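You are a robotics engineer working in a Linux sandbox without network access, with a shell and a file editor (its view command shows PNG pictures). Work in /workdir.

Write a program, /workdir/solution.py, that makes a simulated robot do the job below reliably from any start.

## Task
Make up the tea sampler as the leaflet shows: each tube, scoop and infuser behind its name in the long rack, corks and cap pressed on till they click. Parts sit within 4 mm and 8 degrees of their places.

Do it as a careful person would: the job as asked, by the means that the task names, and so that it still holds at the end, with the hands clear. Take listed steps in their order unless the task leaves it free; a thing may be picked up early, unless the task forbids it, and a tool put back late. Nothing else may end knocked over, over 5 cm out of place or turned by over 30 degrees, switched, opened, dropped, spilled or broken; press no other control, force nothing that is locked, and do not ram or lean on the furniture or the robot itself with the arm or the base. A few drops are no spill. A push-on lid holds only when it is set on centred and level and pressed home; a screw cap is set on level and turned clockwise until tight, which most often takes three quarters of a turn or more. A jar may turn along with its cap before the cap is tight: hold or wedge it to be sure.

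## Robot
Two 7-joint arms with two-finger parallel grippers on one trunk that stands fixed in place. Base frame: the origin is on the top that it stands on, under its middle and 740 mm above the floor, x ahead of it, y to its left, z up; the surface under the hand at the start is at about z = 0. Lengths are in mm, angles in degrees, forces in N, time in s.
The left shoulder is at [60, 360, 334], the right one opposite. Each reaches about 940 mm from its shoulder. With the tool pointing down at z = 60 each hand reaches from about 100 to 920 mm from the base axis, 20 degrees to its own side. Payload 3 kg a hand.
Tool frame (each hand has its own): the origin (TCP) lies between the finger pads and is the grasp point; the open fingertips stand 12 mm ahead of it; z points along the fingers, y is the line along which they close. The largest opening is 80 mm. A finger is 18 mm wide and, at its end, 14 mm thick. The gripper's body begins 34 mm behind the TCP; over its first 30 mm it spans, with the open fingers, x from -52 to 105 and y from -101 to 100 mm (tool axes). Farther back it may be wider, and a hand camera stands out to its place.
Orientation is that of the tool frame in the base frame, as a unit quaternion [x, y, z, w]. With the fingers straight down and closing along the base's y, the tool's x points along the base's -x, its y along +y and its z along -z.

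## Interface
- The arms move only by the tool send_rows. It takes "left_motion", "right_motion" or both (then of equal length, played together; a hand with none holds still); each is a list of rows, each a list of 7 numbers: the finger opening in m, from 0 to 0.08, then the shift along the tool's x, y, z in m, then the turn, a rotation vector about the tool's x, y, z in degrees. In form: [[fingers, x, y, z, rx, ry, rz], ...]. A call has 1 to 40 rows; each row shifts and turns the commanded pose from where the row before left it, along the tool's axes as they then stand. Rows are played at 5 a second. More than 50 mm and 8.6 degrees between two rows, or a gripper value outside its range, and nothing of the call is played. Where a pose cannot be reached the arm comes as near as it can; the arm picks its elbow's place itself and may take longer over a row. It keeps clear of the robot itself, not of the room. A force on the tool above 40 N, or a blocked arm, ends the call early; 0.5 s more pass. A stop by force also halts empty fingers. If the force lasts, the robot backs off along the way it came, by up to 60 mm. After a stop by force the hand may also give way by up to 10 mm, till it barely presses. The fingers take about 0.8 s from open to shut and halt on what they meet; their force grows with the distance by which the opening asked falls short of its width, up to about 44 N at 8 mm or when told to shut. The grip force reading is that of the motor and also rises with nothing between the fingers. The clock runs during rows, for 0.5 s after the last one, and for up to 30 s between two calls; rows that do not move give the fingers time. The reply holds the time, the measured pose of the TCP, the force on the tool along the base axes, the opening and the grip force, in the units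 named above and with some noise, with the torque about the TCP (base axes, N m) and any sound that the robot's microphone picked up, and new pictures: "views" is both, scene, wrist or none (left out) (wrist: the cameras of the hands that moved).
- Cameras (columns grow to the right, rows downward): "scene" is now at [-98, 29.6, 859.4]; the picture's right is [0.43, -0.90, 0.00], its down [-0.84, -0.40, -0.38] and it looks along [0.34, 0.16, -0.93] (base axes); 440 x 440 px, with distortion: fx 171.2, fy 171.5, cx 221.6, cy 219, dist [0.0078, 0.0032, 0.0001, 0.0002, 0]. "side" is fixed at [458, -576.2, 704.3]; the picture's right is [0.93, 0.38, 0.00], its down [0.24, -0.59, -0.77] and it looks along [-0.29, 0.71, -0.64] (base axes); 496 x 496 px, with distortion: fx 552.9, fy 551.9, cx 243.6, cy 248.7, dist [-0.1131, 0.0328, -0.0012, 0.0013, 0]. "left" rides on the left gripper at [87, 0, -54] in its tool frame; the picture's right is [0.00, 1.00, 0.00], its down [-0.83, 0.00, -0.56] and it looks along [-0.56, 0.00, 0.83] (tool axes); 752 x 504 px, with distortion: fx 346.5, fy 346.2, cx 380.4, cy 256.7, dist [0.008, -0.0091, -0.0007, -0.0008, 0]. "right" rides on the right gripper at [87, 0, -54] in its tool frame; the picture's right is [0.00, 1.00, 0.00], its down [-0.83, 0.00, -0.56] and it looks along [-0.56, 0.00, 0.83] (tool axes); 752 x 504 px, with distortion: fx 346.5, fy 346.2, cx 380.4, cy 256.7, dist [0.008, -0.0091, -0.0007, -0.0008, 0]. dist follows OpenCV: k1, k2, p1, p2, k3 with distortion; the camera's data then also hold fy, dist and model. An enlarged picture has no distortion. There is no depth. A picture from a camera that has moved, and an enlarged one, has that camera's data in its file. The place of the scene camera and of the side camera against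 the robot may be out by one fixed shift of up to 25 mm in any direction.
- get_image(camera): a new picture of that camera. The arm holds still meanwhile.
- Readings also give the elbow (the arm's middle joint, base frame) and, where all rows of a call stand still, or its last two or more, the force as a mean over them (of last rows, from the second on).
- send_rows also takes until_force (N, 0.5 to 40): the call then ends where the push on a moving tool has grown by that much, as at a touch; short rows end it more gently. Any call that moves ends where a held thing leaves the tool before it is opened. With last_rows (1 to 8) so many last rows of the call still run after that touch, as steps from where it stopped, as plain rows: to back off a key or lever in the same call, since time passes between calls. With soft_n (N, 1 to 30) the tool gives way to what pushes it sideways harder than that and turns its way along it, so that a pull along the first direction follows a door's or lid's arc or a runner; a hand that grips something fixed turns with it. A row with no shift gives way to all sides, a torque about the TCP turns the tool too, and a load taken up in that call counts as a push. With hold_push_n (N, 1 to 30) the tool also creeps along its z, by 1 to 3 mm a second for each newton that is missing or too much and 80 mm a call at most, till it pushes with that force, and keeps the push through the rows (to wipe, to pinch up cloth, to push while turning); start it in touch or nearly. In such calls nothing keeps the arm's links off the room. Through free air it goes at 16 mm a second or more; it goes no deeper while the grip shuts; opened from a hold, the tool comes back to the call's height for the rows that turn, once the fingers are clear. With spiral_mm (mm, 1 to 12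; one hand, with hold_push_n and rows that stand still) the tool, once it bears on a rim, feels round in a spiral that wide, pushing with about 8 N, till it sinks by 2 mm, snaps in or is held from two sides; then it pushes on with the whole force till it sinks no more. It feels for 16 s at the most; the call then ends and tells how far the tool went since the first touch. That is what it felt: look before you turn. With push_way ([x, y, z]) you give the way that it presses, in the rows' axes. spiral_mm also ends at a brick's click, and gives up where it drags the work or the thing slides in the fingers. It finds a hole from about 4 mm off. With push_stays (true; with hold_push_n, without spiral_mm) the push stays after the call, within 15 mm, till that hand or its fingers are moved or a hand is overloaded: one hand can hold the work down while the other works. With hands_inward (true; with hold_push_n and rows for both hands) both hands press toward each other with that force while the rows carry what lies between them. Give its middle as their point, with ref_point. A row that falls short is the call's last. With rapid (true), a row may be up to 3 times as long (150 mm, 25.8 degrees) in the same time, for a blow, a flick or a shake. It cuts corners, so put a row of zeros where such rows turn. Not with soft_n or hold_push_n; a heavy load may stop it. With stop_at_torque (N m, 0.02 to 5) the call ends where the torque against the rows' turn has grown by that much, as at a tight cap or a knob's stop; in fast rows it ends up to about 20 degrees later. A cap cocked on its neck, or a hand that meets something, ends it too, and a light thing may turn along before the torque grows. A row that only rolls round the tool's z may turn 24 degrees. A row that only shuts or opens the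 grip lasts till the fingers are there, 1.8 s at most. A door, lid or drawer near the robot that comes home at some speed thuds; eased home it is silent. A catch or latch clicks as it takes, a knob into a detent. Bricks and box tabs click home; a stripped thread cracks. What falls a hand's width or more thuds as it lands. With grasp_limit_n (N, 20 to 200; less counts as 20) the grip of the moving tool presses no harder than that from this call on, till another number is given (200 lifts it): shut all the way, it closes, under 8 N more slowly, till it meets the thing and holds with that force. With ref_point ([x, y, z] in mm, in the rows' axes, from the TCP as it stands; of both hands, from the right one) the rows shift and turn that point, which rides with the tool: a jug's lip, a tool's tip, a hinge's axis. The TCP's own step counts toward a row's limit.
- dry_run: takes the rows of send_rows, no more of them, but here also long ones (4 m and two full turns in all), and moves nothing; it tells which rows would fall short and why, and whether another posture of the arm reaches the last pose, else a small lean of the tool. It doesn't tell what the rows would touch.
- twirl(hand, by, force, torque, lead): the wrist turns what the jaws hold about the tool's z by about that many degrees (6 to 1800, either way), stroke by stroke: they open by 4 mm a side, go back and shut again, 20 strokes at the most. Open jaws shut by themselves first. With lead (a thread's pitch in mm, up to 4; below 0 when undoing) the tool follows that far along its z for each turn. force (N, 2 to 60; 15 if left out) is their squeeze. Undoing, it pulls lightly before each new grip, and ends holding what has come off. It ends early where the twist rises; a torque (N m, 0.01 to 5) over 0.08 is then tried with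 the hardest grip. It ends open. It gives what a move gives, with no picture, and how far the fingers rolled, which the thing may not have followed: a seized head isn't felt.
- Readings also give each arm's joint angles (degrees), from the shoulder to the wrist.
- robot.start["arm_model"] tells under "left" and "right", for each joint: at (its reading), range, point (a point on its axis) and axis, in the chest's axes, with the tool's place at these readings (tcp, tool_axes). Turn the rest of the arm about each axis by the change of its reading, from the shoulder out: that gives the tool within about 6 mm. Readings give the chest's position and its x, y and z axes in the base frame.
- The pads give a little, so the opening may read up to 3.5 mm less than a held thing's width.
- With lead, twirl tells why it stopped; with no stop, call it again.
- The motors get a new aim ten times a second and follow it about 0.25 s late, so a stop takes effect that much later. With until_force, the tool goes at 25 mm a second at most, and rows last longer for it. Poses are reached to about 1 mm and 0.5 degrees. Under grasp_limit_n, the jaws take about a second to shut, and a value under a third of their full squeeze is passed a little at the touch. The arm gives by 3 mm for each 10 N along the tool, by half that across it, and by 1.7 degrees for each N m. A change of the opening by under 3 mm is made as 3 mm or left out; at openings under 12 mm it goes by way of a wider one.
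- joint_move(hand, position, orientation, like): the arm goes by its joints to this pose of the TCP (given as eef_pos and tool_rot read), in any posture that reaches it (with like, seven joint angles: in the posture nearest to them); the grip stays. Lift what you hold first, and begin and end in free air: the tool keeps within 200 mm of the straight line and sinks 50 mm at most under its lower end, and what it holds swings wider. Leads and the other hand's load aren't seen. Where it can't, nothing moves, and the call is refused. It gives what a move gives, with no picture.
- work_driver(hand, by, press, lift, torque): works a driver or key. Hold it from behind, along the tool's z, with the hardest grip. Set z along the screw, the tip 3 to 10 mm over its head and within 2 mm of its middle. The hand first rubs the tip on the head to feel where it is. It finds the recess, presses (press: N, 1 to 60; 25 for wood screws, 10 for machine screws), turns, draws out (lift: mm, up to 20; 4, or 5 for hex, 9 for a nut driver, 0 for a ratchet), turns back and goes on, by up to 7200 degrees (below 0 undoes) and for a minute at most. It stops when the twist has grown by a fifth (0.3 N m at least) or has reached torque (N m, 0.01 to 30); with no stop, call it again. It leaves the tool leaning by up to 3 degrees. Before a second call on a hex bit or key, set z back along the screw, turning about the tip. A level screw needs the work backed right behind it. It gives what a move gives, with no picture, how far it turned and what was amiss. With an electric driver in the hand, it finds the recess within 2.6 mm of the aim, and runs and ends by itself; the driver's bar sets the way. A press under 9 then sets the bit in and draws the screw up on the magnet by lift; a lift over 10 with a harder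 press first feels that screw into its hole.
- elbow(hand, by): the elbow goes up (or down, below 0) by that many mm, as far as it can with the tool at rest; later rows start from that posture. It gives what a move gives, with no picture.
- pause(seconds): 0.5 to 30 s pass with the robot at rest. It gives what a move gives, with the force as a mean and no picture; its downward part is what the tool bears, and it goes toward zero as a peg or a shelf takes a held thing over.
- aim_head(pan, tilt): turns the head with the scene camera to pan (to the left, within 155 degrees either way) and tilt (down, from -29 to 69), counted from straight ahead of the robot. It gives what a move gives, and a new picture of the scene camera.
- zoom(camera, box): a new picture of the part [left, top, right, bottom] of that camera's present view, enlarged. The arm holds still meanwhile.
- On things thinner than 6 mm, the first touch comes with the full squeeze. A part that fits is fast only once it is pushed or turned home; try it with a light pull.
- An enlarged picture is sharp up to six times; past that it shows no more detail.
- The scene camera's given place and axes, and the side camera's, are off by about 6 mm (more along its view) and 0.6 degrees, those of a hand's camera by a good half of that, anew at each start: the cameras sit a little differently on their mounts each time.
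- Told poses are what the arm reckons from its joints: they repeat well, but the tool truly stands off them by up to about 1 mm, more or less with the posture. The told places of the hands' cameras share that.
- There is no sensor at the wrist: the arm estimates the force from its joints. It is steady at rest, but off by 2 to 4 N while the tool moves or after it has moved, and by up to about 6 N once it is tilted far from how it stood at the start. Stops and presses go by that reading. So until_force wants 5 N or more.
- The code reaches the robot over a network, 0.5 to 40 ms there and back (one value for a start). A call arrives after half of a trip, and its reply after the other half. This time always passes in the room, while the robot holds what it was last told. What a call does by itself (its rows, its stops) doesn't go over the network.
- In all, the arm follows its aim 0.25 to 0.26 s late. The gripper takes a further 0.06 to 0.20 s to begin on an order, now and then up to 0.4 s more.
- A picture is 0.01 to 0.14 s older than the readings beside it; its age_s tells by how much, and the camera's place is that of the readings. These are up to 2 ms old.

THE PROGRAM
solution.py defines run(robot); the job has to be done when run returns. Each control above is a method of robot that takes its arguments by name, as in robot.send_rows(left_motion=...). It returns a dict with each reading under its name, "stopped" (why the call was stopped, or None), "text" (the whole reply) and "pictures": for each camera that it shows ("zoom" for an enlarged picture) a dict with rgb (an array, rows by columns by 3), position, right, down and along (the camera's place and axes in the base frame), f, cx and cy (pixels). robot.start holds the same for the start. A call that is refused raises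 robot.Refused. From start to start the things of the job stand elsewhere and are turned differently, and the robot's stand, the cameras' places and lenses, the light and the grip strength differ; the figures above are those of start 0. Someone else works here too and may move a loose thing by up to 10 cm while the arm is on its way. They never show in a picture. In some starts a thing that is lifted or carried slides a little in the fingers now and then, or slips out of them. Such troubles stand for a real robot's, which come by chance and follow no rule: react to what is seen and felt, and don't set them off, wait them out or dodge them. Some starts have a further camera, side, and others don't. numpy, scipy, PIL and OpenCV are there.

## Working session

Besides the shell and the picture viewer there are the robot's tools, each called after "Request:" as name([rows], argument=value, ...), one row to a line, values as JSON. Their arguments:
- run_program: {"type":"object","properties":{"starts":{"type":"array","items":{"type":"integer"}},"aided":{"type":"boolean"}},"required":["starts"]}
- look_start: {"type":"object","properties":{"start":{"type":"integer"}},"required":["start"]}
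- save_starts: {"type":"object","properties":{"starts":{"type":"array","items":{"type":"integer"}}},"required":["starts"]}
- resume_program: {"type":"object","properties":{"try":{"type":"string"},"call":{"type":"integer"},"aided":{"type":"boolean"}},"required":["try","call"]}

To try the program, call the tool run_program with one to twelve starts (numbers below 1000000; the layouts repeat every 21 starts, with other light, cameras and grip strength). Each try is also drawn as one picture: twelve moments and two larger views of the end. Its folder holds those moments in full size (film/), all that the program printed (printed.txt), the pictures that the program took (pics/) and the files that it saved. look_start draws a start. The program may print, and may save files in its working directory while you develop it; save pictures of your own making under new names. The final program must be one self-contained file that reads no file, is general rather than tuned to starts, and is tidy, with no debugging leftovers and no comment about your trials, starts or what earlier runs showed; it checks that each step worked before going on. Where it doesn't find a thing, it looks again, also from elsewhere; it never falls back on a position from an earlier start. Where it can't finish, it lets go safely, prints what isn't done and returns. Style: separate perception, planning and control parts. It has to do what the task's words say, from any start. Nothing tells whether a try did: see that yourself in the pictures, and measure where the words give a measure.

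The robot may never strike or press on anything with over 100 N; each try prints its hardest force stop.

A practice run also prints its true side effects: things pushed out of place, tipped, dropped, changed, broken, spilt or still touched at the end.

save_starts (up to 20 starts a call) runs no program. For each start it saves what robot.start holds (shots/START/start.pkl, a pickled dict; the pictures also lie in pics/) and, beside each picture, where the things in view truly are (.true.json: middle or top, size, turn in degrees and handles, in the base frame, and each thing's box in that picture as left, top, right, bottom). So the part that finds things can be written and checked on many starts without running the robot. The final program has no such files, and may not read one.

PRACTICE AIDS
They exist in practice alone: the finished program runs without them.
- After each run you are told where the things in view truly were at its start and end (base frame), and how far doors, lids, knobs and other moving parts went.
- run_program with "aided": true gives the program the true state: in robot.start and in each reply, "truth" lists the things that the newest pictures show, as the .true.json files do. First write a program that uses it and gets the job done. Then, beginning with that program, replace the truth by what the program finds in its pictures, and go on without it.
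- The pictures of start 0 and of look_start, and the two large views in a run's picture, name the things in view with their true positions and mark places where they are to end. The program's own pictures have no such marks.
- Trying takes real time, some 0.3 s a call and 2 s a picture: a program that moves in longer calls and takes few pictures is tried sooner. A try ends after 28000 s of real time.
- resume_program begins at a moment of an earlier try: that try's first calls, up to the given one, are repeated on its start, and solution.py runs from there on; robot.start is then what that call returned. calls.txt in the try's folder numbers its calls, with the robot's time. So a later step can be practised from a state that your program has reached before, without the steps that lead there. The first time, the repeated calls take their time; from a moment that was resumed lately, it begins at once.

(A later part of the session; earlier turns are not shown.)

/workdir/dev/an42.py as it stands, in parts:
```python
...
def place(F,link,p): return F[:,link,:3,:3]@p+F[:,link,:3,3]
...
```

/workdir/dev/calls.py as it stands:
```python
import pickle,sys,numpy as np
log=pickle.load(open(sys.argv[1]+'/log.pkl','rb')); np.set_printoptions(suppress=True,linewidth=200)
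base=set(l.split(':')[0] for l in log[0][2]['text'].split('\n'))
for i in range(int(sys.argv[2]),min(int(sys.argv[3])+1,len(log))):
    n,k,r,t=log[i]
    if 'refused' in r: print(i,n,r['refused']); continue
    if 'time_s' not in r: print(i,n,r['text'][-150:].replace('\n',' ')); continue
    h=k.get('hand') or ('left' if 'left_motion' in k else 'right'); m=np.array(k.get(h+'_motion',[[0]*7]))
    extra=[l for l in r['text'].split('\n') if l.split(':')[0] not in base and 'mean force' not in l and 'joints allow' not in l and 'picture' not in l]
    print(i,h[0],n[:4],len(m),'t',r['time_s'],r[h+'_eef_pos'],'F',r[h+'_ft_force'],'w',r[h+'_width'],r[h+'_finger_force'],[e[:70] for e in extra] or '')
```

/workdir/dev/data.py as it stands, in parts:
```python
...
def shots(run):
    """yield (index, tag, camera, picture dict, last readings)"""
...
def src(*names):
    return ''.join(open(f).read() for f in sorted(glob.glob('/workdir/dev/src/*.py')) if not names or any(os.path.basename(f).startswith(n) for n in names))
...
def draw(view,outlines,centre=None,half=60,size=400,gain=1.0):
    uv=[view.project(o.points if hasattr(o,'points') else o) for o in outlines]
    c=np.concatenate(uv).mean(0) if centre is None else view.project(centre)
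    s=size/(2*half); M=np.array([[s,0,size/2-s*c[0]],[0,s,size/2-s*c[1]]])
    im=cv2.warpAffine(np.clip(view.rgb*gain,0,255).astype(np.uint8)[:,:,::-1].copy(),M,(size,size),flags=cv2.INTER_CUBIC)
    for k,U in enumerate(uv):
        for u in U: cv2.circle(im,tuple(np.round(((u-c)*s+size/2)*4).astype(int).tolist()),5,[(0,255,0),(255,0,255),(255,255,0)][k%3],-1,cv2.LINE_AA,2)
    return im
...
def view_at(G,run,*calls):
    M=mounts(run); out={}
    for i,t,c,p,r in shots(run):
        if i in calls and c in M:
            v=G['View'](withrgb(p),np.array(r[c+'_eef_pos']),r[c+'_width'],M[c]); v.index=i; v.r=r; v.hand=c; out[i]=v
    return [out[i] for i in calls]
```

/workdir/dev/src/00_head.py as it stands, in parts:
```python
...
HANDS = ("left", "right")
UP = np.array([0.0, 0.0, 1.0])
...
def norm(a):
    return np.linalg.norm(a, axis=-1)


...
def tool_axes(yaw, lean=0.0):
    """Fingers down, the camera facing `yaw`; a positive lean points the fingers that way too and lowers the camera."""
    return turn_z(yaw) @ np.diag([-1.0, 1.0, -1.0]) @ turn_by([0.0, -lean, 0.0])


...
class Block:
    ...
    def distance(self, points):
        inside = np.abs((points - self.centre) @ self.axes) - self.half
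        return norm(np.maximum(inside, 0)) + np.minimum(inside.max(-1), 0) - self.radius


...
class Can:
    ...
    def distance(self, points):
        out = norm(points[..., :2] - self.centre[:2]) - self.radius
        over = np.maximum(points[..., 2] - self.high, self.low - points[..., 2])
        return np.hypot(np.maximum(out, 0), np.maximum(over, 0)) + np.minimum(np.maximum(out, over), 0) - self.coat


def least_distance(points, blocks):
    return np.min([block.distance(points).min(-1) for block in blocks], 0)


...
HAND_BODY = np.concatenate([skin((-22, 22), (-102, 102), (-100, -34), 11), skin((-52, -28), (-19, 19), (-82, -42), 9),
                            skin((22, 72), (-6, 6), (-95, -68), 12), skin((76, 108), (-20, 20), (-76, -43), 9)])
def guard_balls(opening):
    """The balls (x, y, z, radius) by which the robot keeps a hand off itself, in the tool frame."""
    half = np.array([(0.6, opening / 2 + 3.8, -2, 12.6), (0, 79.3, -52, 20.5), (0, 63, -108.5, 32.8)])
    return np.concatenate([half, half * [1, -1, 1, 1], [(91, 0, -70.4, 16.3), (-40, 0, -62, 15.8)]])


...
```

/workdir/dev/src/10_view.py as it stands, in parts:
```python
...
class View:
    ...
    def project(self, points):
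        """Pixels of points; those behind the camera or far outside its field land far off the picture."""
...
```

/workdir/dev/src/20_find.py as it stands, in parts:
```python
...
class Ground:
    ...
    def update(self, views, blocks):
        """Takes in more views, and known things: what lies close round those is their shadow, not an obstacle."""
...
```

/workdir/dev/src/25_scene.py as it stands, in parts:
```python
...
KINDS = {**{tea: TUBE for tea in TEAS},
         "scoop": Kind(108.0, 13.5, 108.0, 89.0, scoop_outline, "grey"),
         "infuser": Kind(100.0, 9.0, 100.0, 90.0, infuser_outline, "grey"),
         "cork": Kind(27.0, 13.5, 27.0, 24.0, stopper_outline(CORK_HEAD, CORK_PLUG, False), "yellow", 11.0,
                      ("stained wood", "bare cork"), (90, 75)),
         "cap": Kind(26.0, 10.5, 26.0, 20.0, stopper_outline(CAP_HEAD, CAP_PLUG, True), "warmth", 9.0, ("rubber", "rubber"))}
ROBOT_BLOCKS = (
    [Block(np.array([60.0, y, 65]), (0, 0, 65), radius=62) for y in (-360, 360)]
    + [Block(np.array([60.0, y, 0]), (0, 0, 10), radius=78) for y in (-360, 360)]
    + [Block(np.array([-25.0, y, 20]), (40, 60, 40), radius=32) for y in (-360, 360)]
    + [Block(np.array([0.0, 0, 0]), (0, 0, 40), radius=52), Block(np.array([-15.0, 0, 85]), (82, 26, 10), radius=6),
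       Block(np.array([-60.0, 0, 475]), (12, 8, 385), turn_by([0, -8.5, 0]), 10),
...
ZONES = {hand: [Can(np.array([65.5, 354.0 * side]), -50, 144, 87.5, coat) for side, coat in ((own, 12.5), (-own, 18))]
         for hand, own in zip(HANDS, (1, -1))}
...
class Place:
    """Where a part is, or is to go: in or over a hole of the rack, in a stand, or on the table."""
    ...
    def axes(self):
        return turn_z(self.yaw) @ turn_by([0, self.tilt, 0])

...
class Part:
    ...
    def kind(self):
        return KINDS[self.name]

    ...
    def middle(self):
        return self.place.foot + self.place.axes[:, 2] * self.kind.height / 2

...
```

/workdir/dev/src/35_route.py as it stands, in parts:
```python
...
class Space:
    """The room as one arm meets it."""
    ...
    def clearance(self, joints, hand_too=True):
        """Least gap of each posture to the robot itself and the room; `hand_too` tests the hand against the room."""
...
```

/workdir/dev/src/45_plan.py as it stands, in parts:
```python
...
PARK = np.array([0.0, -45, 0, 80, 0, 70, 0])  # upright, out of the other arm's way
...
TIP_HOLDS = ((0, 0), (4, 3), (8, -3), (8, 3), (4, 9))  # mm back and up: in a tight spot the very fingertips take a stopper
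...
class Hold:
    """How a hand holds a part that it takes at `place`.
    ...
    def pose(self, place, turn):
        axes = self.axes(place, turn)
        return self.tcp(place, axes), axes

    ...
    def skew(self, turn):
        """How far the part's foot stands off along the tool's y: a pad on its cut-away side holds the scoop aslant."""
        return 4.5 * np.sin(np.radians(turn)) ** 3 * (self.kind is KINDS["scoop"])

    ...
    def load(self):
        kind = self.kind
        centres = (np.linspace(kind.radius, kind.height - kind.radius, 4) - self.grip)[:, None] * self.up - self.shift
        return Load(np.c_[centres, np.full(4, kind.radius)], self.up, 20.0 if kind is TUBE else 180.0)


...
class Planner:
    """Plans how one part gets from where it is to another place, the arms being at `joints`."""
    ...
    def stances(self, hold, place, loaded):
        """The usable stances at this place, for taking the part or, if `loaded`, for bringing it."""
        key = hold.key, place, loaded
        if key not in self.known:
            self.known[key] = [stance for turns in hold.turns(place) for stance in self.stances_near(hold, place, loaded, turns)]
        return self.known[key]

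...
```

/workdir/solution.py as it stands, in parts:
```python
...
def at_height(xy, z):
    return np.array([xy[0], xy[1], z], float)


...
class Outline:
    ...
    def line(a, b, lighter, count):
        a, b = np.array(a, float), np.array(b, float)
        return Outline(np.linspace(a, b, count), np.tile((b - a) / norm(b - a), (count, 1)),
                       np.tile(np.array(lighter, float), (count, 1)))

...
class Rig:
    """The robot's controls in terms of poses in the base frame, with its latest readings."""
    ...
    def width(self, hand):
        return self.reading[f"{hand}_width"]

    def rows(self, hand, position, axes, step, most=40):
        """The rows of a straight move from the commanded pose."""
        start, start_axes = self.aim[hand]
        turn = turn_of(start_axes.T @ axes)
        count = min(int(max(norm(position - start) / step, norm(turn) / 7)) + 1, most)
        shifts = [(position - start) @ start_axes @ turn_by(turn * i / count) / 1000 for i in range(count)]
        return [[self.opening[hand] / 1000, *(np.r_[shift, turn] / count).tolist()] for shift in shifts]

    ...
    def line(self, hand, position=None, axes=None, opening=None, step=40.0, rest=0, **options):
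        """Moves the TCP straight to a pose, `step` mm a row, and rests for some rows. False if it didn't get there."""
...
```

```bash
cd /workdir && cat > dev/crop.py <<'E'
import sys; sys.path.insert(0,'dev')
from data import *
G={}; exec(src(),G); G['note']=lambda *a:None
run=sys.argv[1]; pt=np.array(list(map(float,sys.argv[2].split(',')))); half=int(sys.argv[3]); calls=list(map(int,sys.argv[4:]))
vs=view_at(G,run,*calls); ims=[draw(v,[pt[None]],pt,half,380) for v in vs]
while len(ims)%4 and len(ims)>4: ims.append(ims[0]*0)
cv2.imwrite('/tmp/crop.png',np.vstack([np.hstack(ims[i:i+4]) for i in range(0,len(ims),4)]))
E
python3 dev/crop.py runs/027_start154 330,-356,80 130 612 643 646 675 678 707 710 743
```

```text
(no output)
```

View /tmp/crop.png

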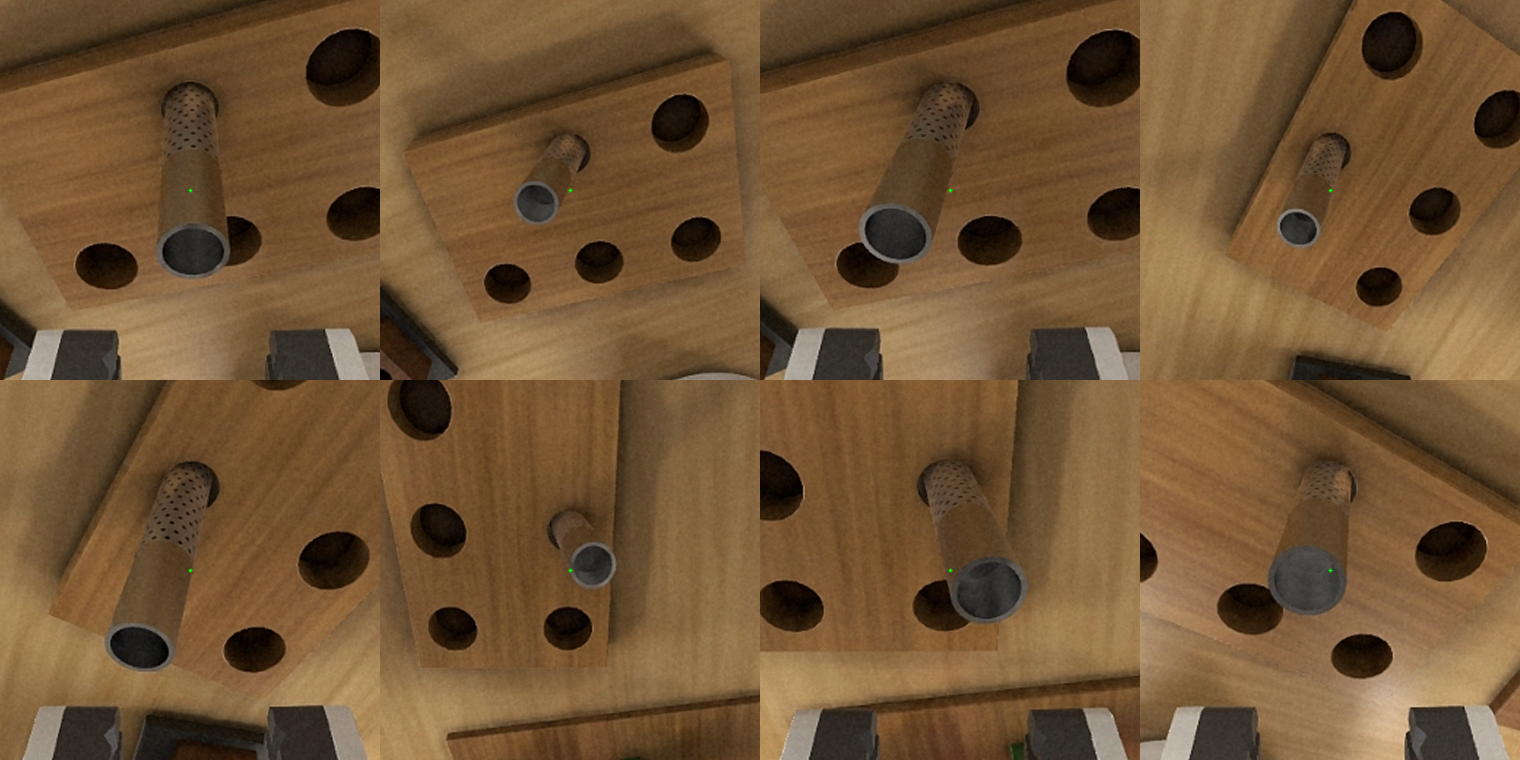

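```bash
cd /workdir && cat > dev/an62.py <<'E'
import sys,re; sys.path.insert(0,'dev')
from data import *
exec(src()); np.set_printoptions(precision=1,suppress=True,linewidth=200)
log=pickle.load(open('runs/027_start166/log.pkl','rb')); h='right'
for i in (42,43,44,46,47,48,56):
    r=log[i][2]; p=np.array(r[h+'_eef_pos']); A=Rotation.from_quat(r[h+'_tool_rot']).as_matrix(); q=np.array(r[h+'_joint angles']); B=guard_balls(r[h+'_width'])
    print(i,p,np.min([zz.distance(B[:,:3]@A.T+p)-B[:,3] for zz in ZONES[h]],0),q,Space(h,PARK,[]).clearance(q,False))
for dz in (0,6,12,18,25,37,50):
    print(dz,np.min([zz.distance(B[:,:3]@A.T+p+dz*UP)-B[:,3] for zz in ZONES[h]],0))
print(A,B[:,:3]@A.T+p)
E
python3 dev/an62.py; python3 dev/calls.py runs/027_start166 41 47 | cut -c1-220; grep -E "EARLY" runs/*_start{19,40,61,82,103,124,166}/notes.txt 2>/dev/null| cut -c1-160; python3 - <<'E'
import pickle
log=pickle.load(open('/workdir/runs/027_start166/log.pkl','rb'))
print(log[48][2]['text'][:900]); print(log[48][1]); print(log[46][1]['right_motion'][:2], log[45][1]['right_motion'][:2])
E
```

```text
42 [ 127.4 -261.9   74.9] [ 1.1 51.5 76.3  1.7 53.2 77.3 25.5 68.9] [ 30.4   7.1  24.1 167.7  -4.4  61.2   3. ] [38.4]
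43 [ 127.1 -261.9   75.1] [ 0.9 51.4 76.   1.5 53.  77.1 25.4 68.7] [ 30.5   6.8  24.2 167.8  -4.3  61.    3. ] [38.6]
44 [ 127.1 -261.9   57.6] [ 0.9 51.4 76.1  1.6 53.  77.1 11.7 68.7] [ 30.5  12.   22.8 166.8  -7.4  57.6   5.4] [36.8]
46 [ 127.3 -261.7   25.7] [ 1.2 51.7 76.4  1.8 53.2 77.3  0.2 69. ] [ 46.1  19.5   8.  164.6  -5.6  51.4   3.8] [41.1]
47 [ 127.2 -261.7   25.7] [ 0.3 51.6 76.3  0.8 53.2 77.3  0.2 68.9] [ 46.1  19.5   8.  164.6  -5.6  51.3   3.8] [41.3]
48 [ 127.3 -261.7   27.5] [ 0.4 51.6 76.3  0.8 53.3 77.4  0.3 69. ] [ 46.1  19.    8.1 164.8  -5.5  51.6   3.7] [40.5]
56 [ 127.2 -261.8   27.4] [ 1.  51.5 76.2  1.7 53.1 77.2  0.1 68.9] [ 46.1  19.    8.1 164.8  -5.5  51.6   3.8] [40.5]
0 [ 1.  51.5 76.2  1.7 53.1 77.2  0.1 68.9]
6 [ 1.  51.5 76.2  1.7 53.1 77.2  0.5 68.9]
12 [ 1.  51.5 76.2  1.7 53.1 77.2  1.9 68.9]
18 [ 1.  51.5 76.2  1.7 53.1 77.2  4.4 68.9]
25 [ 1.  51.5 76.2  1.7 53.1 77.2  8.4 68.9]
37 [ 1.  51.5 76.2  1.7 53.1 77.2 16.9 68.9]
50 [ 1.  51.5 76.2  1.7 53.1 77.2 27.5 68.9]
[[-0.3 -0.8 -0.4]
 [-0.5  0.5 -0.7]
 [ 0.8 -0.  -0.6]] [[ 111.4 -250.1   29. ]
 [  83.6 -183.    57. ]
 [ 122.3 -152.9   89.5]
 [ 144.4 -271.4   29.1]
 [ 216.9 -268.9   57.4]
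 [ 228.2 -221.1   89.8]
 [ 129.9 -257.   142.3]
 [ 167.1 -199.8   30.2]]
41 dry_run every row is in reach
42 r send 5 t 109.5 [127.4, -261.9, 74.9] F [-3.0, -0.7, -0.4] w 32.0 0.1 
43 r send 2 t 110.4 [127.1, -261.9, 75.1] F [-3.0, -0.8, -0.7] w 32.0 0.1 
44 r send 2 t 111.6 [127.1, -261.9, 57.6] F [-2.2, -0.9, -0.3] w 32.0 0.1 
45 dry_run every row is in reach
46 r send 7 t 114.1 [127.3, -261.7, 25.7] F [-2.9, -1.3, -2.1] w 32.0 0.0 
47 r send 2 t 115.2 [127.2, -261.7, 25.7] F [-2.8, -1.2, -2.1] w 19.8 29.3 
runs/017_start61/notes.txt:39 EARLY cap [ 126. -264.   -0.] ('left', -55, False, (4, 3)) 54.0 0.45 1.0
runs/020_start82/notes.txt:35 EARLY cap [ 125. -265.   -0.] ('right', -55, False, (4, 3)) 54.0 0.44 1.0
runs/022_start103/notes.txt:35 EARLY cap [ 125. -264.   -0.] ('right', -55, False, (4, 3)) 54.0 0.44 1.0
runs/025_start124/notes.txt:35 EARLY cap [ 125. -265.    0.] ('right', -55, False, (8, 3)) 57.0 0.5 1.0
runs/027_start166/notes.txt:34 EARLY cap [ 126. -264.    0.] ('right', -55, False, (4, 3)) 57.0 0.22 1.0
time_s: 116.0
left_eef_pos: [271.6, 359.4, 1008.7]
left_tool_rot: [0.002, 0.793, 0.0, 0.609]
left_ft_force: [-0.2, -3.8, -1.3]
left_moment: [-0.06, 0.12, 0.43]
left_width: 79.9
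left_finger_force: 0.0
left_joint angles: [-0.1, -45.1, 0.0, 80.4, 0.3, 69.6, -0.2]
left_elbow: [-104.9, 360.0, 616.1]
right_eef_pos: [127.3, -261.7, 27.5]
right_tool_rot: [-0.424, 0.779, -0.222, -0.405]
right_ft_force: [-3.0, -1.0, -2.3]
right_moment: [-0.11, -0.44, 0.21]
right_width: 19.8
right_finger_force: 29.4
right_joint angles: [46.1, 19.0, 8.1, 164.8, -5.5, 51.6, 3.7]
right_elbow: [177.0, -221.9, 606.1]
right hand out of reach, approached as far as the arm can: row 1 (row 1: the arm would meet the robot's body; short by 11.0 mm and 0.0 degrees)
right joints allow a turn about the tool's z of: [0.0, 0.0]
chest position: [-0.0, -0.1, 334.0]
chest axes: [[1.0, 0.0, 0.0], [0.0, 1.0, 0.0], [0.0, 0.0, 1.0]]
head
{'right_motion': [[0.0, 0.010239400553612396, 0.0, -0.007169705454388076, 0.0, 0.0, 0.0], [0.0, 0.010239400553612396, 0.0, -0.007169705454388076, 0.0, 0.0, 0.0], [0.0, 0.010239400553612396, 0.0, -0.007169705454388076, 0.0, 0.0, 0.0], [0.0, 0.010239400553612396, 0.0, -0.007169705454388076, 0.0, 0.0, 0.0]]}
[[0.032, -0.003744695059606819, 0.0, 0.002622063709033353, 0.0, 0.0, 0.0], [0.032, -0.003744695059606819, 0.0, 0.002622063709033353, 0.0, 0.0, 0.0]] [[0.032, -0.006553216354311934, 0.0, 0.004588611490808367, 0.0, 0.0, 0.0], [0.032, -0.006553216354311934, 0.0, 0.004588611490808367, 0.0, 0.0, 0.0]]
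```

```bash
cd /workdir && pkill -f plan_test; cat > dev/why8.py <<'E'
import sys; sys.path.insert(0,'dev')
exec(open('dev/plan_test.py').read().split("if __name__")[0])
sc=load(int(sys.argv[1])); pt=np.array(list(map(float,sys.argv[2].split(','))))
part=min((p for p in sc.parts if p.kind.plug),key=lambda p:norm(p.middle[:2]-pt)); print(part.name,part.place.foot)
P=Planner(sc,part,{h:PARK for h in HANDS})
for tip in TIP_HOLDS:
  for lean in (-45,-50,-55,-60,-65):
    for h in HANDS:
        hold=Hold(h,part.kind,part.place,lean,False,tip); S=P.stances(hold,part.place,False)
        if S:
            s=max(S,key=lambda s:s.mark); tcp,axes=hold.pose(part.place,s.turn); balls=hold.guards[:,:3]@axes.T+tcp
            near=P.solids+ROBOT_BLOCKS
            print(hold.key,s.turn,round(s.mark,2),'zone',np.min([z.distance(balls)-hold.guards[:,3] for z in ZONES[h]],0)[[0,3,6,8,11]],'fing',least_distance(hold.fingers@axes.T+tcp,near).round(1),'body',least_distance(HAND_BODY@axes.T+tcp,near+[sc.ground]).round(1),'sight',round(s.sight,2))
E
OMP_NUM_THREADS=1 python3 dev/why8.py 40 126,-264
```

```text
cap [ 125.33 -264.79    0.  ]
('right', -55, False, (4, 3)) 57.0 0.18 zone [1.56 2.11 0.59 0.82 1.22] fing 11.0 body 6.7 sight 1.0
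('right', -60, False, (4, 3)) 51.0 0.06 zone [ 3.61  0.27 10.52  2.34 -0.09] fing 11.0 body 0.8 sight 1.0
('left', -55, False, (8, -3)) 57.0 0.01 zone [ 0.01  0.54 -0.91 -0.71 -0.32] fing 5.0 body 0.7 sight 1.0
('right', -55, False, (8, -3)) 48.0 0.05 zone [8.22 3.12 4.47 6.74 3.03] fing 5.0 body 0.7 sight 1.0
('left', -55, False, (8, 3)) 57.0 0.01 zone [ 0.01  0.54 -0.91 -0.71 -0.32] fing 11.0 body 6.7 sight 1.0
('right', -55, False, (8, 3)) 57.0 0.49 zone [5.51 6.04 4.59 4.79 5.18] fing 11.0 body 6.7 sight 1.0
('left', -60, False, (8, 3)) 57.0 0.05 zone [ 0.15  0.68  9.09 -0.57 -0.19] fing 11.0 body 0.8 sight 1.0
('right', -60, False, (8, 3)) 60.0 0.06 zone [ 4.69  7.1  14.54  4.23  5.98] fing 11.0 body 0.8 sight 1.0
('right', -55, False, (4, 9)) 57.0 0.15 zone [1.56 2.11 0.67 0.82 1.22] fing 17.0 body 12.7 sight 1.0
('right', -60, False, (4, 9)) 57.0 0.15 zone [ 1.7   2.25 10.59  0.95  1.35] fing 17.0 body 6.8 sight 1.0
('right', -65, False, (4, 9)) 60.0 0.06 zone [ 0.84  3.33 20.41  0.36  2.17] fing 17.0 body 0.9 sight 1.0
```

```bash
cd /workdir && sed -n 45,53p runs/027_start166/calls.txt | cut -c1-120; cat > dev/probe4.py <<'E'


def run(robot):
    np.set_printoptions(precision=1, suppress=True)
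    rig, h = Rig(robot), 'right'
    tcp, axes = rig.pose(h); rig.opening[h] = 0.0
    away = at_height(tcp - ZONES[h][0].centre, 0); away /= norm(away)
    print(tcp, rig.width(h))
    for a, z in ((0, 3), (0, 12), (0, 50), (1, 0), (3, 0), (1, 12), (2, 12), (4, 12), (4, 50), (8, 50), (-2, 0)):
        t = robot.dry_run(right_motion=rig.rows(h, tcp + a * away + z * UP, axes, 15.0))['text']; print(a, z, t[-170:].replace('\n', ' '))
    print(rig.line(h, tcp + 2 * away), rig.pose(h)[0], rig.fault)
    print(rig.line(h, tcp + 2 * away + 50 * UP, step=15), rig.pose(h)[0], rig.fault, rig.width(h))
E
cat dev/src/*.py dev/probe4.py > solution.py
```

```text
45 111.7 s dry_run
46 114.1 s send_rows
47 115.2 s send_rows
48 116.0 s send_rows
49 116.7 s send_rows
50 117.5 s send_rows
51 118.2 s send_rows
52 118.9 s send_rows
53 119.7 s send_rows
```

Request:
resume_program(try="027_start166", call=48)

```text
start 166: the program crashed; ended at 116 s after 0 calls; force stops 0; side effects: ts lid is still touched; picture: runs/028_start166/film.png
truly, at the start (base frame, mm): sampler rack middle [261.0, -32.0, 21.0], turned 82.0 degrees; mint tube middle [298.0, -391.0, 56.0], turned -96.0 degrees; rose tube middle [298.0, 250.0, 56.0], turned -91.0 degrees; chamomile tube middle [381.0, -423.0, 56.0], turned -72.0 degrees; lavender tube middle [325.0, 363.0, 56.0], turned -117.0 degrees; marigold tube middle [317.0, -445.0, 56.0], turned -48.0 degrees; cornflower tube middle [392.0, 347.0, 56.0], turned -93.0 degrees; rosehip tube middle [312.0, 306.0, 56.0], turned -106.0 degrees; cinnamon tube middle [278.0, -336.0, 56.0], turned -87.0 degrees; tea scoop middle [378.0, 290.0, 60.0], turned -103.0 degrees; stick infuser middle [362.0, -368.0, 56.0], turned -71.0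 degrees; cork stopper middle [207.0, 356.0, 14.0], turned -25.0 degrees; cork stopper middle [45.0, 80.0, 14.0], turned 113.0 degrees; cork stopper middle [209.0, 262.0, 14.0], turned -9.0 degrees; cork stopper middle [396.0, 13.0, 14.0], turned 101.0 degrees; cork stopper middle [448.0, -222.0, 14.0], turned -24.0 degrees
truly, at the end (base frame, mm): sampler rack middle [261.0, -32.0, 21.0], turned 82.0 degrees; mint tube middle [298.0, -391.0, 56.0], turned -96.0 degrees; rose tube middle [298.0, 250.0, 56.0], turned -91.0 degrees; chamomile tube middle [381.0, -423.0, 56.0], turned -72.0 degrees; lavender tube middle [325.0, 363.0, 56.0], turned -117.0 degrees; marigold tube middle [317.0, -445.0, 56.0], turned -48.0 degrees; cornflower tube middle [392.0, 347.0, 56.0], turned -93.0 degrees; rosehip tube middle [312.0, 306.0, 56.0], turned -106.0 degrees; cinnamon tube middle [278.0, -336.0, 56.0], turned -87.0 degrees; tea scoop middle [378.0, 290.0, 60.0], turned -103.0 degrees; stick infuser middle [362.0, -368.0, 56.0], turned -71.0 degrees; cork stopper middle [207.0, 356.0, 14.0], turned -25.0 degrees; cork stopper middle [45.0, 80.0, 14.0], turned 113.0 degrees; cork stopper middle [209.0, 262.0, 14.0], turned -9.0 degrees; cork stopper middle [396.0, 13.0, 14.0], turned 101.0 degrees; cork stopper middle [448.0, -222.0, 14.0], turned -24.0 degrees
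Traceback (most recent call last):
  File "solution.py", line 2203, in run
    away = at_height(tcp - ZONES[h][0].centre, 0); away /= norm(away)
                     ~~~~^~~~~~~~~~~~~~~~~~~~
ValueError: operands could not be broadcast together with shapes (3,) (2,)
```

```bash
cd /workdir && sed -i 's/tcp - ZONES/tcp[:2] - ZONES/' dev/probe4.py && cat dev/src/*.py dev/probe4.py > solution.py
```

```text
(no output)
```

Request:
resume_program(try="027_start166", call=48)

```text
start 166: the program ran to its end; ended at 119 s after 13 calls; force stops 0; side effects: ts lid is still touched; picture: runs/029_start166/film.png
truly, at the start (base frame, mm): sampler rack middle [261.0, -32.0, 21.0], turned 82.0 degrees; mint tube middle [298.0, -391.0, 56.0], turned -96.0 degrees; rose tube middle [298.0, 250.0, 56.0], turned -91.0 degrees; chamomile tube middle [381.0, -423.0, 56.0], turned -72.0 degrees; lavender tube middle [325.0, 363.0, 56.0], turned -117.0 degrees; marigold tube middle [317.0, -445.0, 56.0], turned -48.0 degrees; cornflower tube middle [392.0, 347.0, 56.0], turned -93.0 degrees; rosehip tube middle [312.0, 306.0, 56.0], turned -106.0 degrees; cinnamon tube middle [278.0, -336.0, 56.0], turned -87.0 degrees; tea scoop middle [378.0, 290.0, 60.0], turned -103.0 degrees; stick infuser middle [362.0, -368.0, 56.0], turned -71.0 degrees; cork stopper middle [207.0, 356.0, 14.0], turned -25.0 degrees; cork stopper middle [45.0, 80.0, 14.0], turned 113.0 degrees; cork stopper middle [209.0, 262.0, 14.0], turned -9.0 degrees; cork stopper middle [396.0, 13.0, 14.0], turned 101.0 degrees; cork stopper middle [448.0, -222.0, 14.0], turned -24.0 degrees
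truly, at the end (base frame, mm): sampler rack middle [261.0, -32.0, 21.0], turned 82.0 degrees; mint tube middle [298.0, -391.0, 56.0], turned -96.0 degrees; rose tube middle [298.0, 250.0, 56.0], turned -91.0 degrees; chamomile tube middle [381.0, -423.0, 56.0], turned -72.0 degrees; lavender tube middle [325.0, 363.0, 56.0], turned -117.0 degrees; marigold tube middle [317.0, -445.0, 56.0], turned -48.0 degrees; cornflower tube middle [392.0, 347.0, 56.0], turned -93.0 degrees; rosehip tube middle [312.0, 306.0, 56.0], turned -106.0 degrees; cinnamon tube middle [278.0, -336.0, 56.0], turned -87.0 degrees; tea scoop middle [378.0, 290.0, 60.0], turned -103.0 degrees; stick infuser middle [362.0, -368.0, 56.0], turned -71.0 degrees; cork stopper middle [207.0, 356.0, 14.0], turned -25.0 degrees; cork stopper middle [45.0, 80.0, 14.0], turned 113.0 degrees; cork stopper middle [209.0, 262.0, 14.0], turned -9.0 degrees; cork stopper middle [396.0, 13.0, 14.0], turned 101.0 degrees; cork stopper middle [448.0, -222.0, 14.0], turned -24.0 degrees
[ 127.3 -261.7   27.4] 19.8
0 3 every row is in reach
0 12 s body; short by 10.0 mm and 0.0 degrees; no clear posture reaches the last pose from here; it does with the tool turned by [-13.0, 8.0, 0.0] degrees about the base axes)
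0 50 ght hand would fall short: row 1, 2, 3, 4 (row 1: the arm would meet the robot's body; short by 11.0 mm and 0.0 degrees; another posture of the arm reaches the last pose)
1 0 every row is in reach
3 0 every row is in reach
1 12 every row is in reach
2 12 every row is in reach
4 12 every row is in reach
4 50 every row is in reach
8 50 every row is in reach
-2 0 every row is in reach
True [ 128.2 -260.    27.2] None
True [ 127.9 -260.6   77.8] None 19.8
```

```bash
cd /workdir && cat > dev/an63.py <<'E'
import pickle,glob,re,numpy as np,sys
rows=[]
for run in sorted(glob.glob('runs/0*_start*')):
    try: log=pickle.load(open(run+'/log.pkl','rb')); notes=open(run+'/notes.txt').read().split('\n')
    except Exception: continue
    if int(run[5:8])<17: continue
    C=None; g=None
    for l in notes:
        w=l.split()
        if len(w)<2 or not w[0].isdigit(): continue
        if w[1] in('CARRY','EARLY'): C=l; g=None
        elif w[1]=='grip' and C: g=int(w[0])
        elif w[1]=='feel' and g:
            h='left' if "'left'" in C else 'right'; i=int(w[0]); W=[log[j][2].get(h+'_width') for j in (g,g+1,g+2,i)]
            z=float(re.findall(r'\[([^\]]*)\]',l)[0].split()[2]); name=C.split()[2]; name=name if name in('cork','cap','scoop','infuser') else 'tube'
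            rows.append((run[5:],name,W,z,C)); g=None
for name in ('tube','cork','cap','infuser','scoop'):
    R=[r for r in rows if r[1]==name]; d=np.array([r[2][3]-r[2][0] for r in R]); print(name,len(R),np.percentile(d,[0,2,50,98,100]).round(1))
    for r in R:
        if abs(r[2][3]-r[2][0])>0.55: print('   ',r[0],r[2],r[3],r[4][r[4].index('('):][:50])
E
python3 dev/an63.py
```

```text
tube 565 [-0.8 -0.4  0.   0.   0. ]
    017_start57 [26.2, 25.4, 25.4, 25.4] 17.7 ('left', 30, False, (0, 0)) -186.0 -63.0 0.96 1.0 
    027_start151 [26.2, 26.2, 26.2, 25.6] 2.2 ('left', 45, False, (0, 0)) 159.0 -66.0 0.6 1.0 0.
cork 605 [-2.6 -0.2  0.   0.   0.4]
    022_start96 [28.2, 28.2, 25.6, 25.6] 1.0 ('left', 0, False, (0, 0)) 15.0 15.0 0.56 1.0 1.0
    026_start138 [28.4, 28.4, 28.4, 26.5] 0.2 ('right', 0, False, (0, 0)) 30.0 30.0 0.37 1.0 1.0
cap 56 [-0.4 -0.3  0.   0.   0. ]
infuser 49 [-0.3 -0.3  0.   0.   0. ]
scoop 68 [-9.1 -0.9 -0.2  0.   0. ]
    018_start74 [25.0, 24.6, 24.6, 24.3] 1.7 ('left', -25, False, (0, 0)) -120.0 -117.0 0.6 1.0
    026_start84 [24.8, 23.8, 23.8, 23.8] 38.4 ('left', -55, False, (0, 0)) -120.0 -120.0 0.2 1.0
    027_start162 [24.8, 15.7, 15.7, 15.7] 58.3 ('left', 25, False, (0, 0)) 60.0 60.0 0.6 1.0 1.0
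```

```bash
cd /workdir; python3 - <<'E'
import sys; sys.path.insert(0,'dev')
from data import *
S={i:p['file'] for i,t,c,p,r in shots('runs/027_start162')}
ims=[cv2.imread(S[i])[100:504,150:600] for i in (599,612,616)]
S={i:p['file'] for i,t,c,p,r in shots('runs/026_start84')}
ims2=[cv2.imread(S[i])[100:504,150:600] for i in (782,790,794)]
cv2.imwrite('/tmp/crop.png',np.vstack([np.hstack(ims),np.hstack(ims2)]))
E
```

```text
(no output)
```

View /tmp/crop.png

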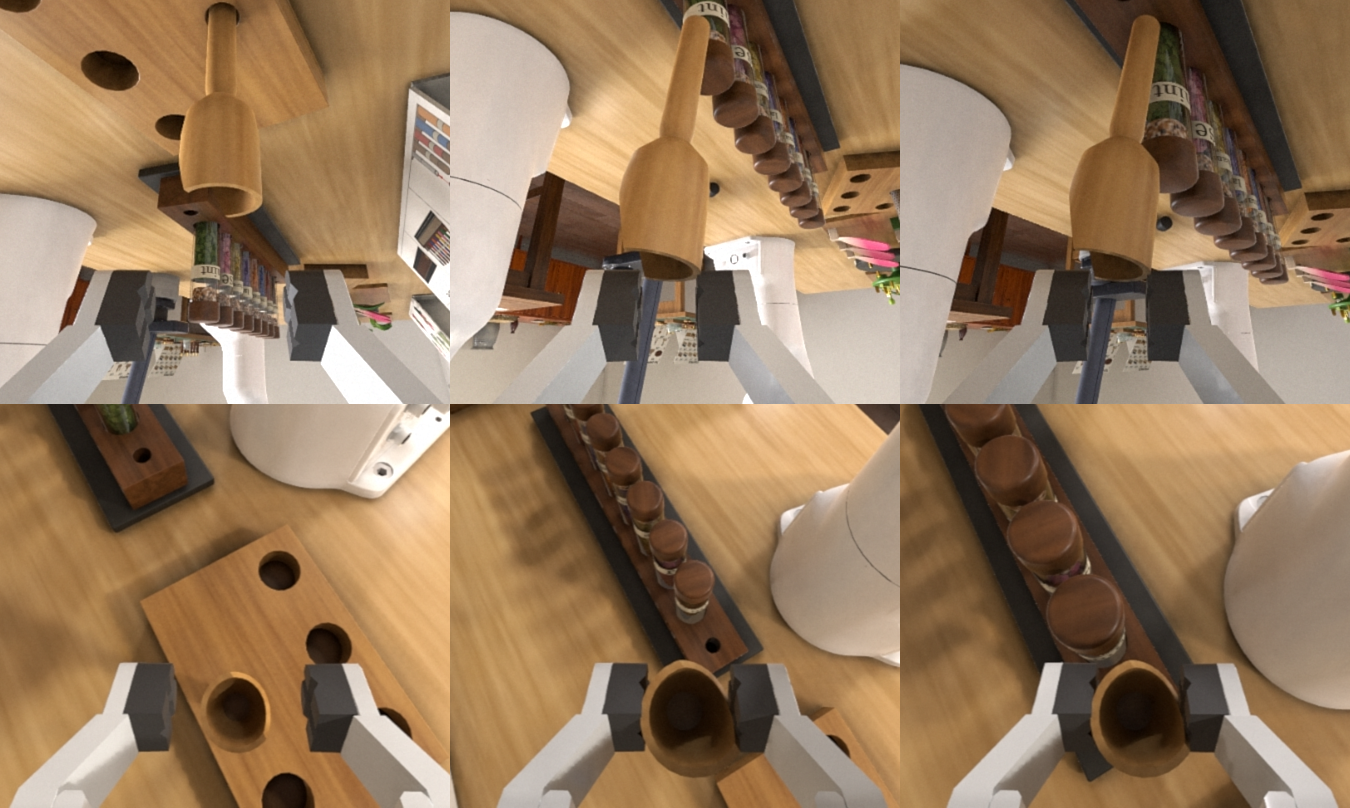

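```bash
cd /workdir && cat dev/src/10_view.py | sed -n 1,185p; cat > /tmp/t.py <<'E'
import sys; sys.path.insert(0,'dev')
from data import *
G={}; exec(src(),G); G['note']=lambda *a:None; globals().update(G); np.set_printoptions(precision=1,suppress=True)
v,=view_at(G,'runs/027_start162',616)
hold=Hold('left',KINDS['scoop'],Place(np.zeros(3)),25); y=v.tool_axes[:,1]; x=np.cross(y,UP)
foot=v.tcp-hold.grip*UP-28.3*UP
for a in (-10,0,10):
    print(a,[v.project(foot+3*UP+a*x+b*y).round() for b in (0,10,15,20)])
print(hold.skew(60), hold.grip)
cv2.imwrite('/tmp/crop.png',cv2.resize(v.rgb[90:390,280:480,::-1],None,fx=3,fy=3,interpolation=cv2.INTER_CUBIC))
E
python3 /tmp/t.py
```

```text
# ======================================================================== perception: pictures and outlines

CAMERA_PLACE = np.array([87.0, 0.0, -53.6])  # of a hand's camera, in the tool frame
CAMERA_AXES = np.array([[0, 1, 0], [-0.8265, 0, -0.5629], [-0.5629, 0, 0.8265]]).T
CAMERA_SLANT = 34.3


class View:
    """A hand camera's picture, taken with the TCP at `tcp`.

    `mount` (shift and turn in the camera's axes) tells how the camera sits off its nominal place.
    """

    def __init__(self, picture, tcp, opening, mount):
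        self.rgb = picture["rgb"].astype(np.float32)
        axes = np.stack([picture["right"], picture["down"], picture["along"]], 1)
        self.told_axes = Rotation.from_matrix(axes).as_matrix()
        self.tcp, self.tool_axes = tcp, self.told_axes @ CAMERA_AXES.T
        self.told_position = tcp + self.tool_axes @ CAMERA_PLACE
        self.focal = np.array([picture["f"], picture.get("fy", picture["f"])], float)
        self.centre = np.array([picture["cx"], picture["cy"]], float)
        self.dist = np.array(picture.get("dist", np.zeros(5)), float)
        self.size = np.array(self.rgb.shape[1::-1])
        self.grey, self.white = self.rgb.mean(2), self.rgb.min(2)
        self.warmth, self.yellow = self.rgb @ np.float32([1, 0, -1]), self.rgb @ np.float32([-1.36, 4, -2.64])
        self.set_mount(mount)
        self.free = np.ones(self.grey.shape, np.uint8)  # zero where the fingers are in the way
        for part in finger_parts(opening):
            pixels = self.project(part @ self.tool_axes.T + tcp).astype(np.int32)
            cv2.fillConvexPoly(self.free, cv2.convexHull(pixels), 0)
        self.free = cv2.erode(self.free, np.ones((5, 5))).astype(np.float32)

    def set_mount(self, mount):
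        self.position = self.told_position + self.told_axes @ mount[:3]
        self.axes = self.told_axes @ turn_by(mount[3:])

    def project(self, points):
        """Pixels of points; those behind the camera or far outside its field land far off the picture."""
        local = (points - self.position) @ self.axes
        depth = np.maximum(local[..., 2], 1e-3)
        x, y = np.clip(local[..., 0] / depth, -2, 2), np.clip(local[..., 1] / depth, -2, 2)
        k1, k2, p1, p2, k3 = self.dist
        r2 = x * x + y * y
        held = np.minimum(r2, 3.0)
        gain = 1 + held * (k1 + held * (k2 + held * k3))
        bent = np.stack([x * gain + 2 * p1 * x * y + p2 * (r2 + 2 * x * x),
                         y * gain + p1 * (r2 + 2 * y * y) + 2 * p2 * x * y], -1)
        return bent * self.focal + self.centre

    def shows(self, pixels, border=2.0):
        return ((pixels >= border) & (pixels <= self.size - 1 - border)).all(-1) & (sample(self.free, pixels) > 0.5)

    def scale(self, point):
        """Pixels to a mm at this point."""
        return self.focal[0] / max((point - self.position) @ self.axes[:, 2], 1.0)

    def colours(self, points):
        """The colours at these points, and which of them the picture shows."""
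        pixels = self.project(points)
        return sample(self.rgb, pixels), self.shows(pixels)

    def plan(self, grid, z):
        """The picture as a plan of the level z: colours, and where it is shown."""
        return self.colours(np.concatenate([grid, np.full(grid.shape[:2] + (1,), z)], -1))

    @cached_property
    def wood(self):
        """The tint of the table in this picture."""
        colours, shown = self.plan(grid_of(np.array([[0, -450], [430, 450]]), 8.0), 0.0)
        return np.median(tint(colours[shown] if shown.any() else self.rgb.reshape(-1, 3)), 0)


def tint(colours):
    """Red and blue against green, on a log scale: the same in light and shade."""
    level = np.log(colours + 8)
    return level[..., ::2] - level[..., 1:2]


def grid_of(area, pitch):
    return np.stack(np.meshgrid(*[np.arange(a, b, pitch) for a, b in area.T], indexing="ij"), -1)


def in_sight(eyes, points, screens):
    """Which points can be seen from their eyes, past these blocks."""
    way = eyes - points
    rays = points[..., None, :] + np.arange(3.0, 170, 4)[:, None] * (way / norm(way)[..., None])[..., None, :]
    return least_distance(rays, screens) > 0


def sample(image, pixels):
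    flat = pixels.reshape(-1, 2).astype(np.float32)
    padded = np.pad(flat, ((0, 256 - len(flat) % 256), (0, 0))).reshape(-1, 256, 2)
    values = cv2.remap(image, padded, None, cv2.INTER_LINEAR, borderMode=cv2.BORDER_REPLICATE)
    return values.reshape((-1,) + image.shape[2:])[:len(flat)].reshape(pixels.shape[:-1] + image.shape[2:])


def ring(radius, z, count=36):
    angle = np.linspace(0, 2 * np.pi, count, endpoint=False)
    return np.stack([radius * np.cos(angle), radius * np.sin(angle), np.full(count, float(z))], 1)


@dataclass
class Outline:
    """Points on a thing's edges, each with the edge's direction and the way to its lighter side (zero: it has none)."""
    points: np.ndarray
    along: np.ndarray
    lighter: np.ndarray

    @staticmethod
    def circle(centre, radius, count=36, dark_inside=True):
        out = ring(1.0, 0, count)
        return Outline(centre + radius * out, np.cross(UP, out), out if dark_inside else -out)

    @staticmethod
    def line(a, b, lighter, count):
        a, b = np.array(a, float), np.array(b, float)
        return Outline(np.linspace(a, b, count), np.tile((b - a) / norm(b - a), (count, 1)),
                       np.tile(np.array(lighter, float), (count, 1)))

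    @staticmethod
    def join(outlines):
        return Outline(*(np.concatenate([getattr(o, name) for o in outlines]) for name in ("points", "along", "lighter")))

    def where(self, keep):
        return Outline(self.points[keep], self.along[keep], self.lighter[keep])

    def placed(self, position, axes):
        return Outline(self.points @ axes.T + position, self.along @ axes.T, self.lighter @ axes.T)


def find_edges(view, outline, reach, image=None):
    """For each outline point the nearest strong edge across it: pixel, normal, step in brightness (-1: not shown)."""
    pixels = view.project(outline.points)
    along = view.project(outline.points + 0.1 * outline.along) - pixels
    along /= np.maximum(norm(along), 1e-9)[:, None]
    normal = along[:, ::-1] * [1, -1]
    normal *= np.sign(dot(normal, view.project(outline.points + 0.1 * outline.lighter) - pixels))[:, None]
    offsets = np.arange(-np.ceil(reach) - 3, np.ceil(reach) + 3.1, 0.5)
    spots = pixels[:, None, None] + offsets[:, None, None] * normal[:, None, None] \
        + np.array([-1.0, 0, 1])[:, None] * along[:, None, None]
    profile = sample(view.grey if image is None else image, spots).mean(2)
    slope = 5 * ndimage.gaussian_filter1d(profile, 2.0, axis=1, order=1)
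    peak = (slope >= np.roll(slope, 1, 1)) & (slope > np.roll(slope, -1, 1)) & (np.abs(offsets) <= reach)
    best = (np.where(peak, slope, 0) * np.exp(-0.5 * (offsets / reach) ** 2)).argmax(1).clip(1, len(offsets) - 2)
    rows = np.arange(len(best))
    before, top, after = slope[rows, best - 1], slope[rows, best], slope[rows, best + 1]
    shift = offsets[best] + 0.25 * (after - before) / np.maximum(2 * top - before - after, 1e-6)
    step = np.where(view.shows(pixels, 4) & outline.lighter.any(1), np.where(peak[rows, best], top, 0).clip(0), -1)
    return pixels + np.where(step > 0, shift, 0)[:, None] * normal, normal, step


@dataclass
class Fit:
    values: np.ndarray
    support: float  # the share of the shown outline that lies on clear edges


def fit_outline(views, model, guess, spread, reaches, image="grey", faint=3.0):
    """Adjusts `guess` till the outline `model(values, view)` lies on the pictures' edges.

    `spread` is how far each value may be off; `reaches` are the search widths in pixels, round by round.
    """
    guess, spread = np.array(guess, float), np.array(spread, float)
    values = guess.copy()
    for reach in reaches:
        edges = [find_edges(view, model(values, view), reach, getattr(view, image)) for view in views]
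        steps = np.concatenate([step for _, _, step in edges])
        clear = steps > faint

        def misfit(x):
            return np.concatenate([dot(view.project(model(x, view).points) - pixels, normal)
                                   for view, (pixels, normal, _) in zip(views, edges)])

        off = misfit(values)
        slope = np.stack([(misfit(values + 0.01 * unit) - off) / 0.01 for unit in np.eye(len(values))], 1)
        change = np.zeros(len(values))
        for width in np.geomspace(reach, reach / 2.5 if reach > 2 else 0.4, 6):
            weight = clear / (1 + ((off + slope @ change) / width) ** 2) ** 2 / max(width, 1.0) ** 2
            change = np.linalg.solve(slope.T * weight @ slope + np.diag(spread ** -2.0),
                                     (guess - values) / spread ** 2 - slope.T * weight @ off)
        values = values + change
    on_edge = np.sum(clear & (np.abs(off + slope @ change) < max(reaches[-1] / 2, 1.0)))
    return Fit(values, on_edge / max(np.sum(steps >= 0), len(steps) / (2 * len(views)), 1))


-10 [array([372., 104.]), array([396., 104.]), array([409., 104.]), array([421., 104.])]
0 [array([372., 124.]), array([395., 125.]), array([407., 125.]), array([418., 125.])]
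10 [array([373., 143.]), array([394., 143.]), array([405., 143.]), array([416., 143.])]
2.92283573777248 91.6792578001061[ WARN:0@0.580] global loadsave.cpp:1063 imwrite_ Unsupported depth image for selected encoder is fallbacked to CV_8U.
```

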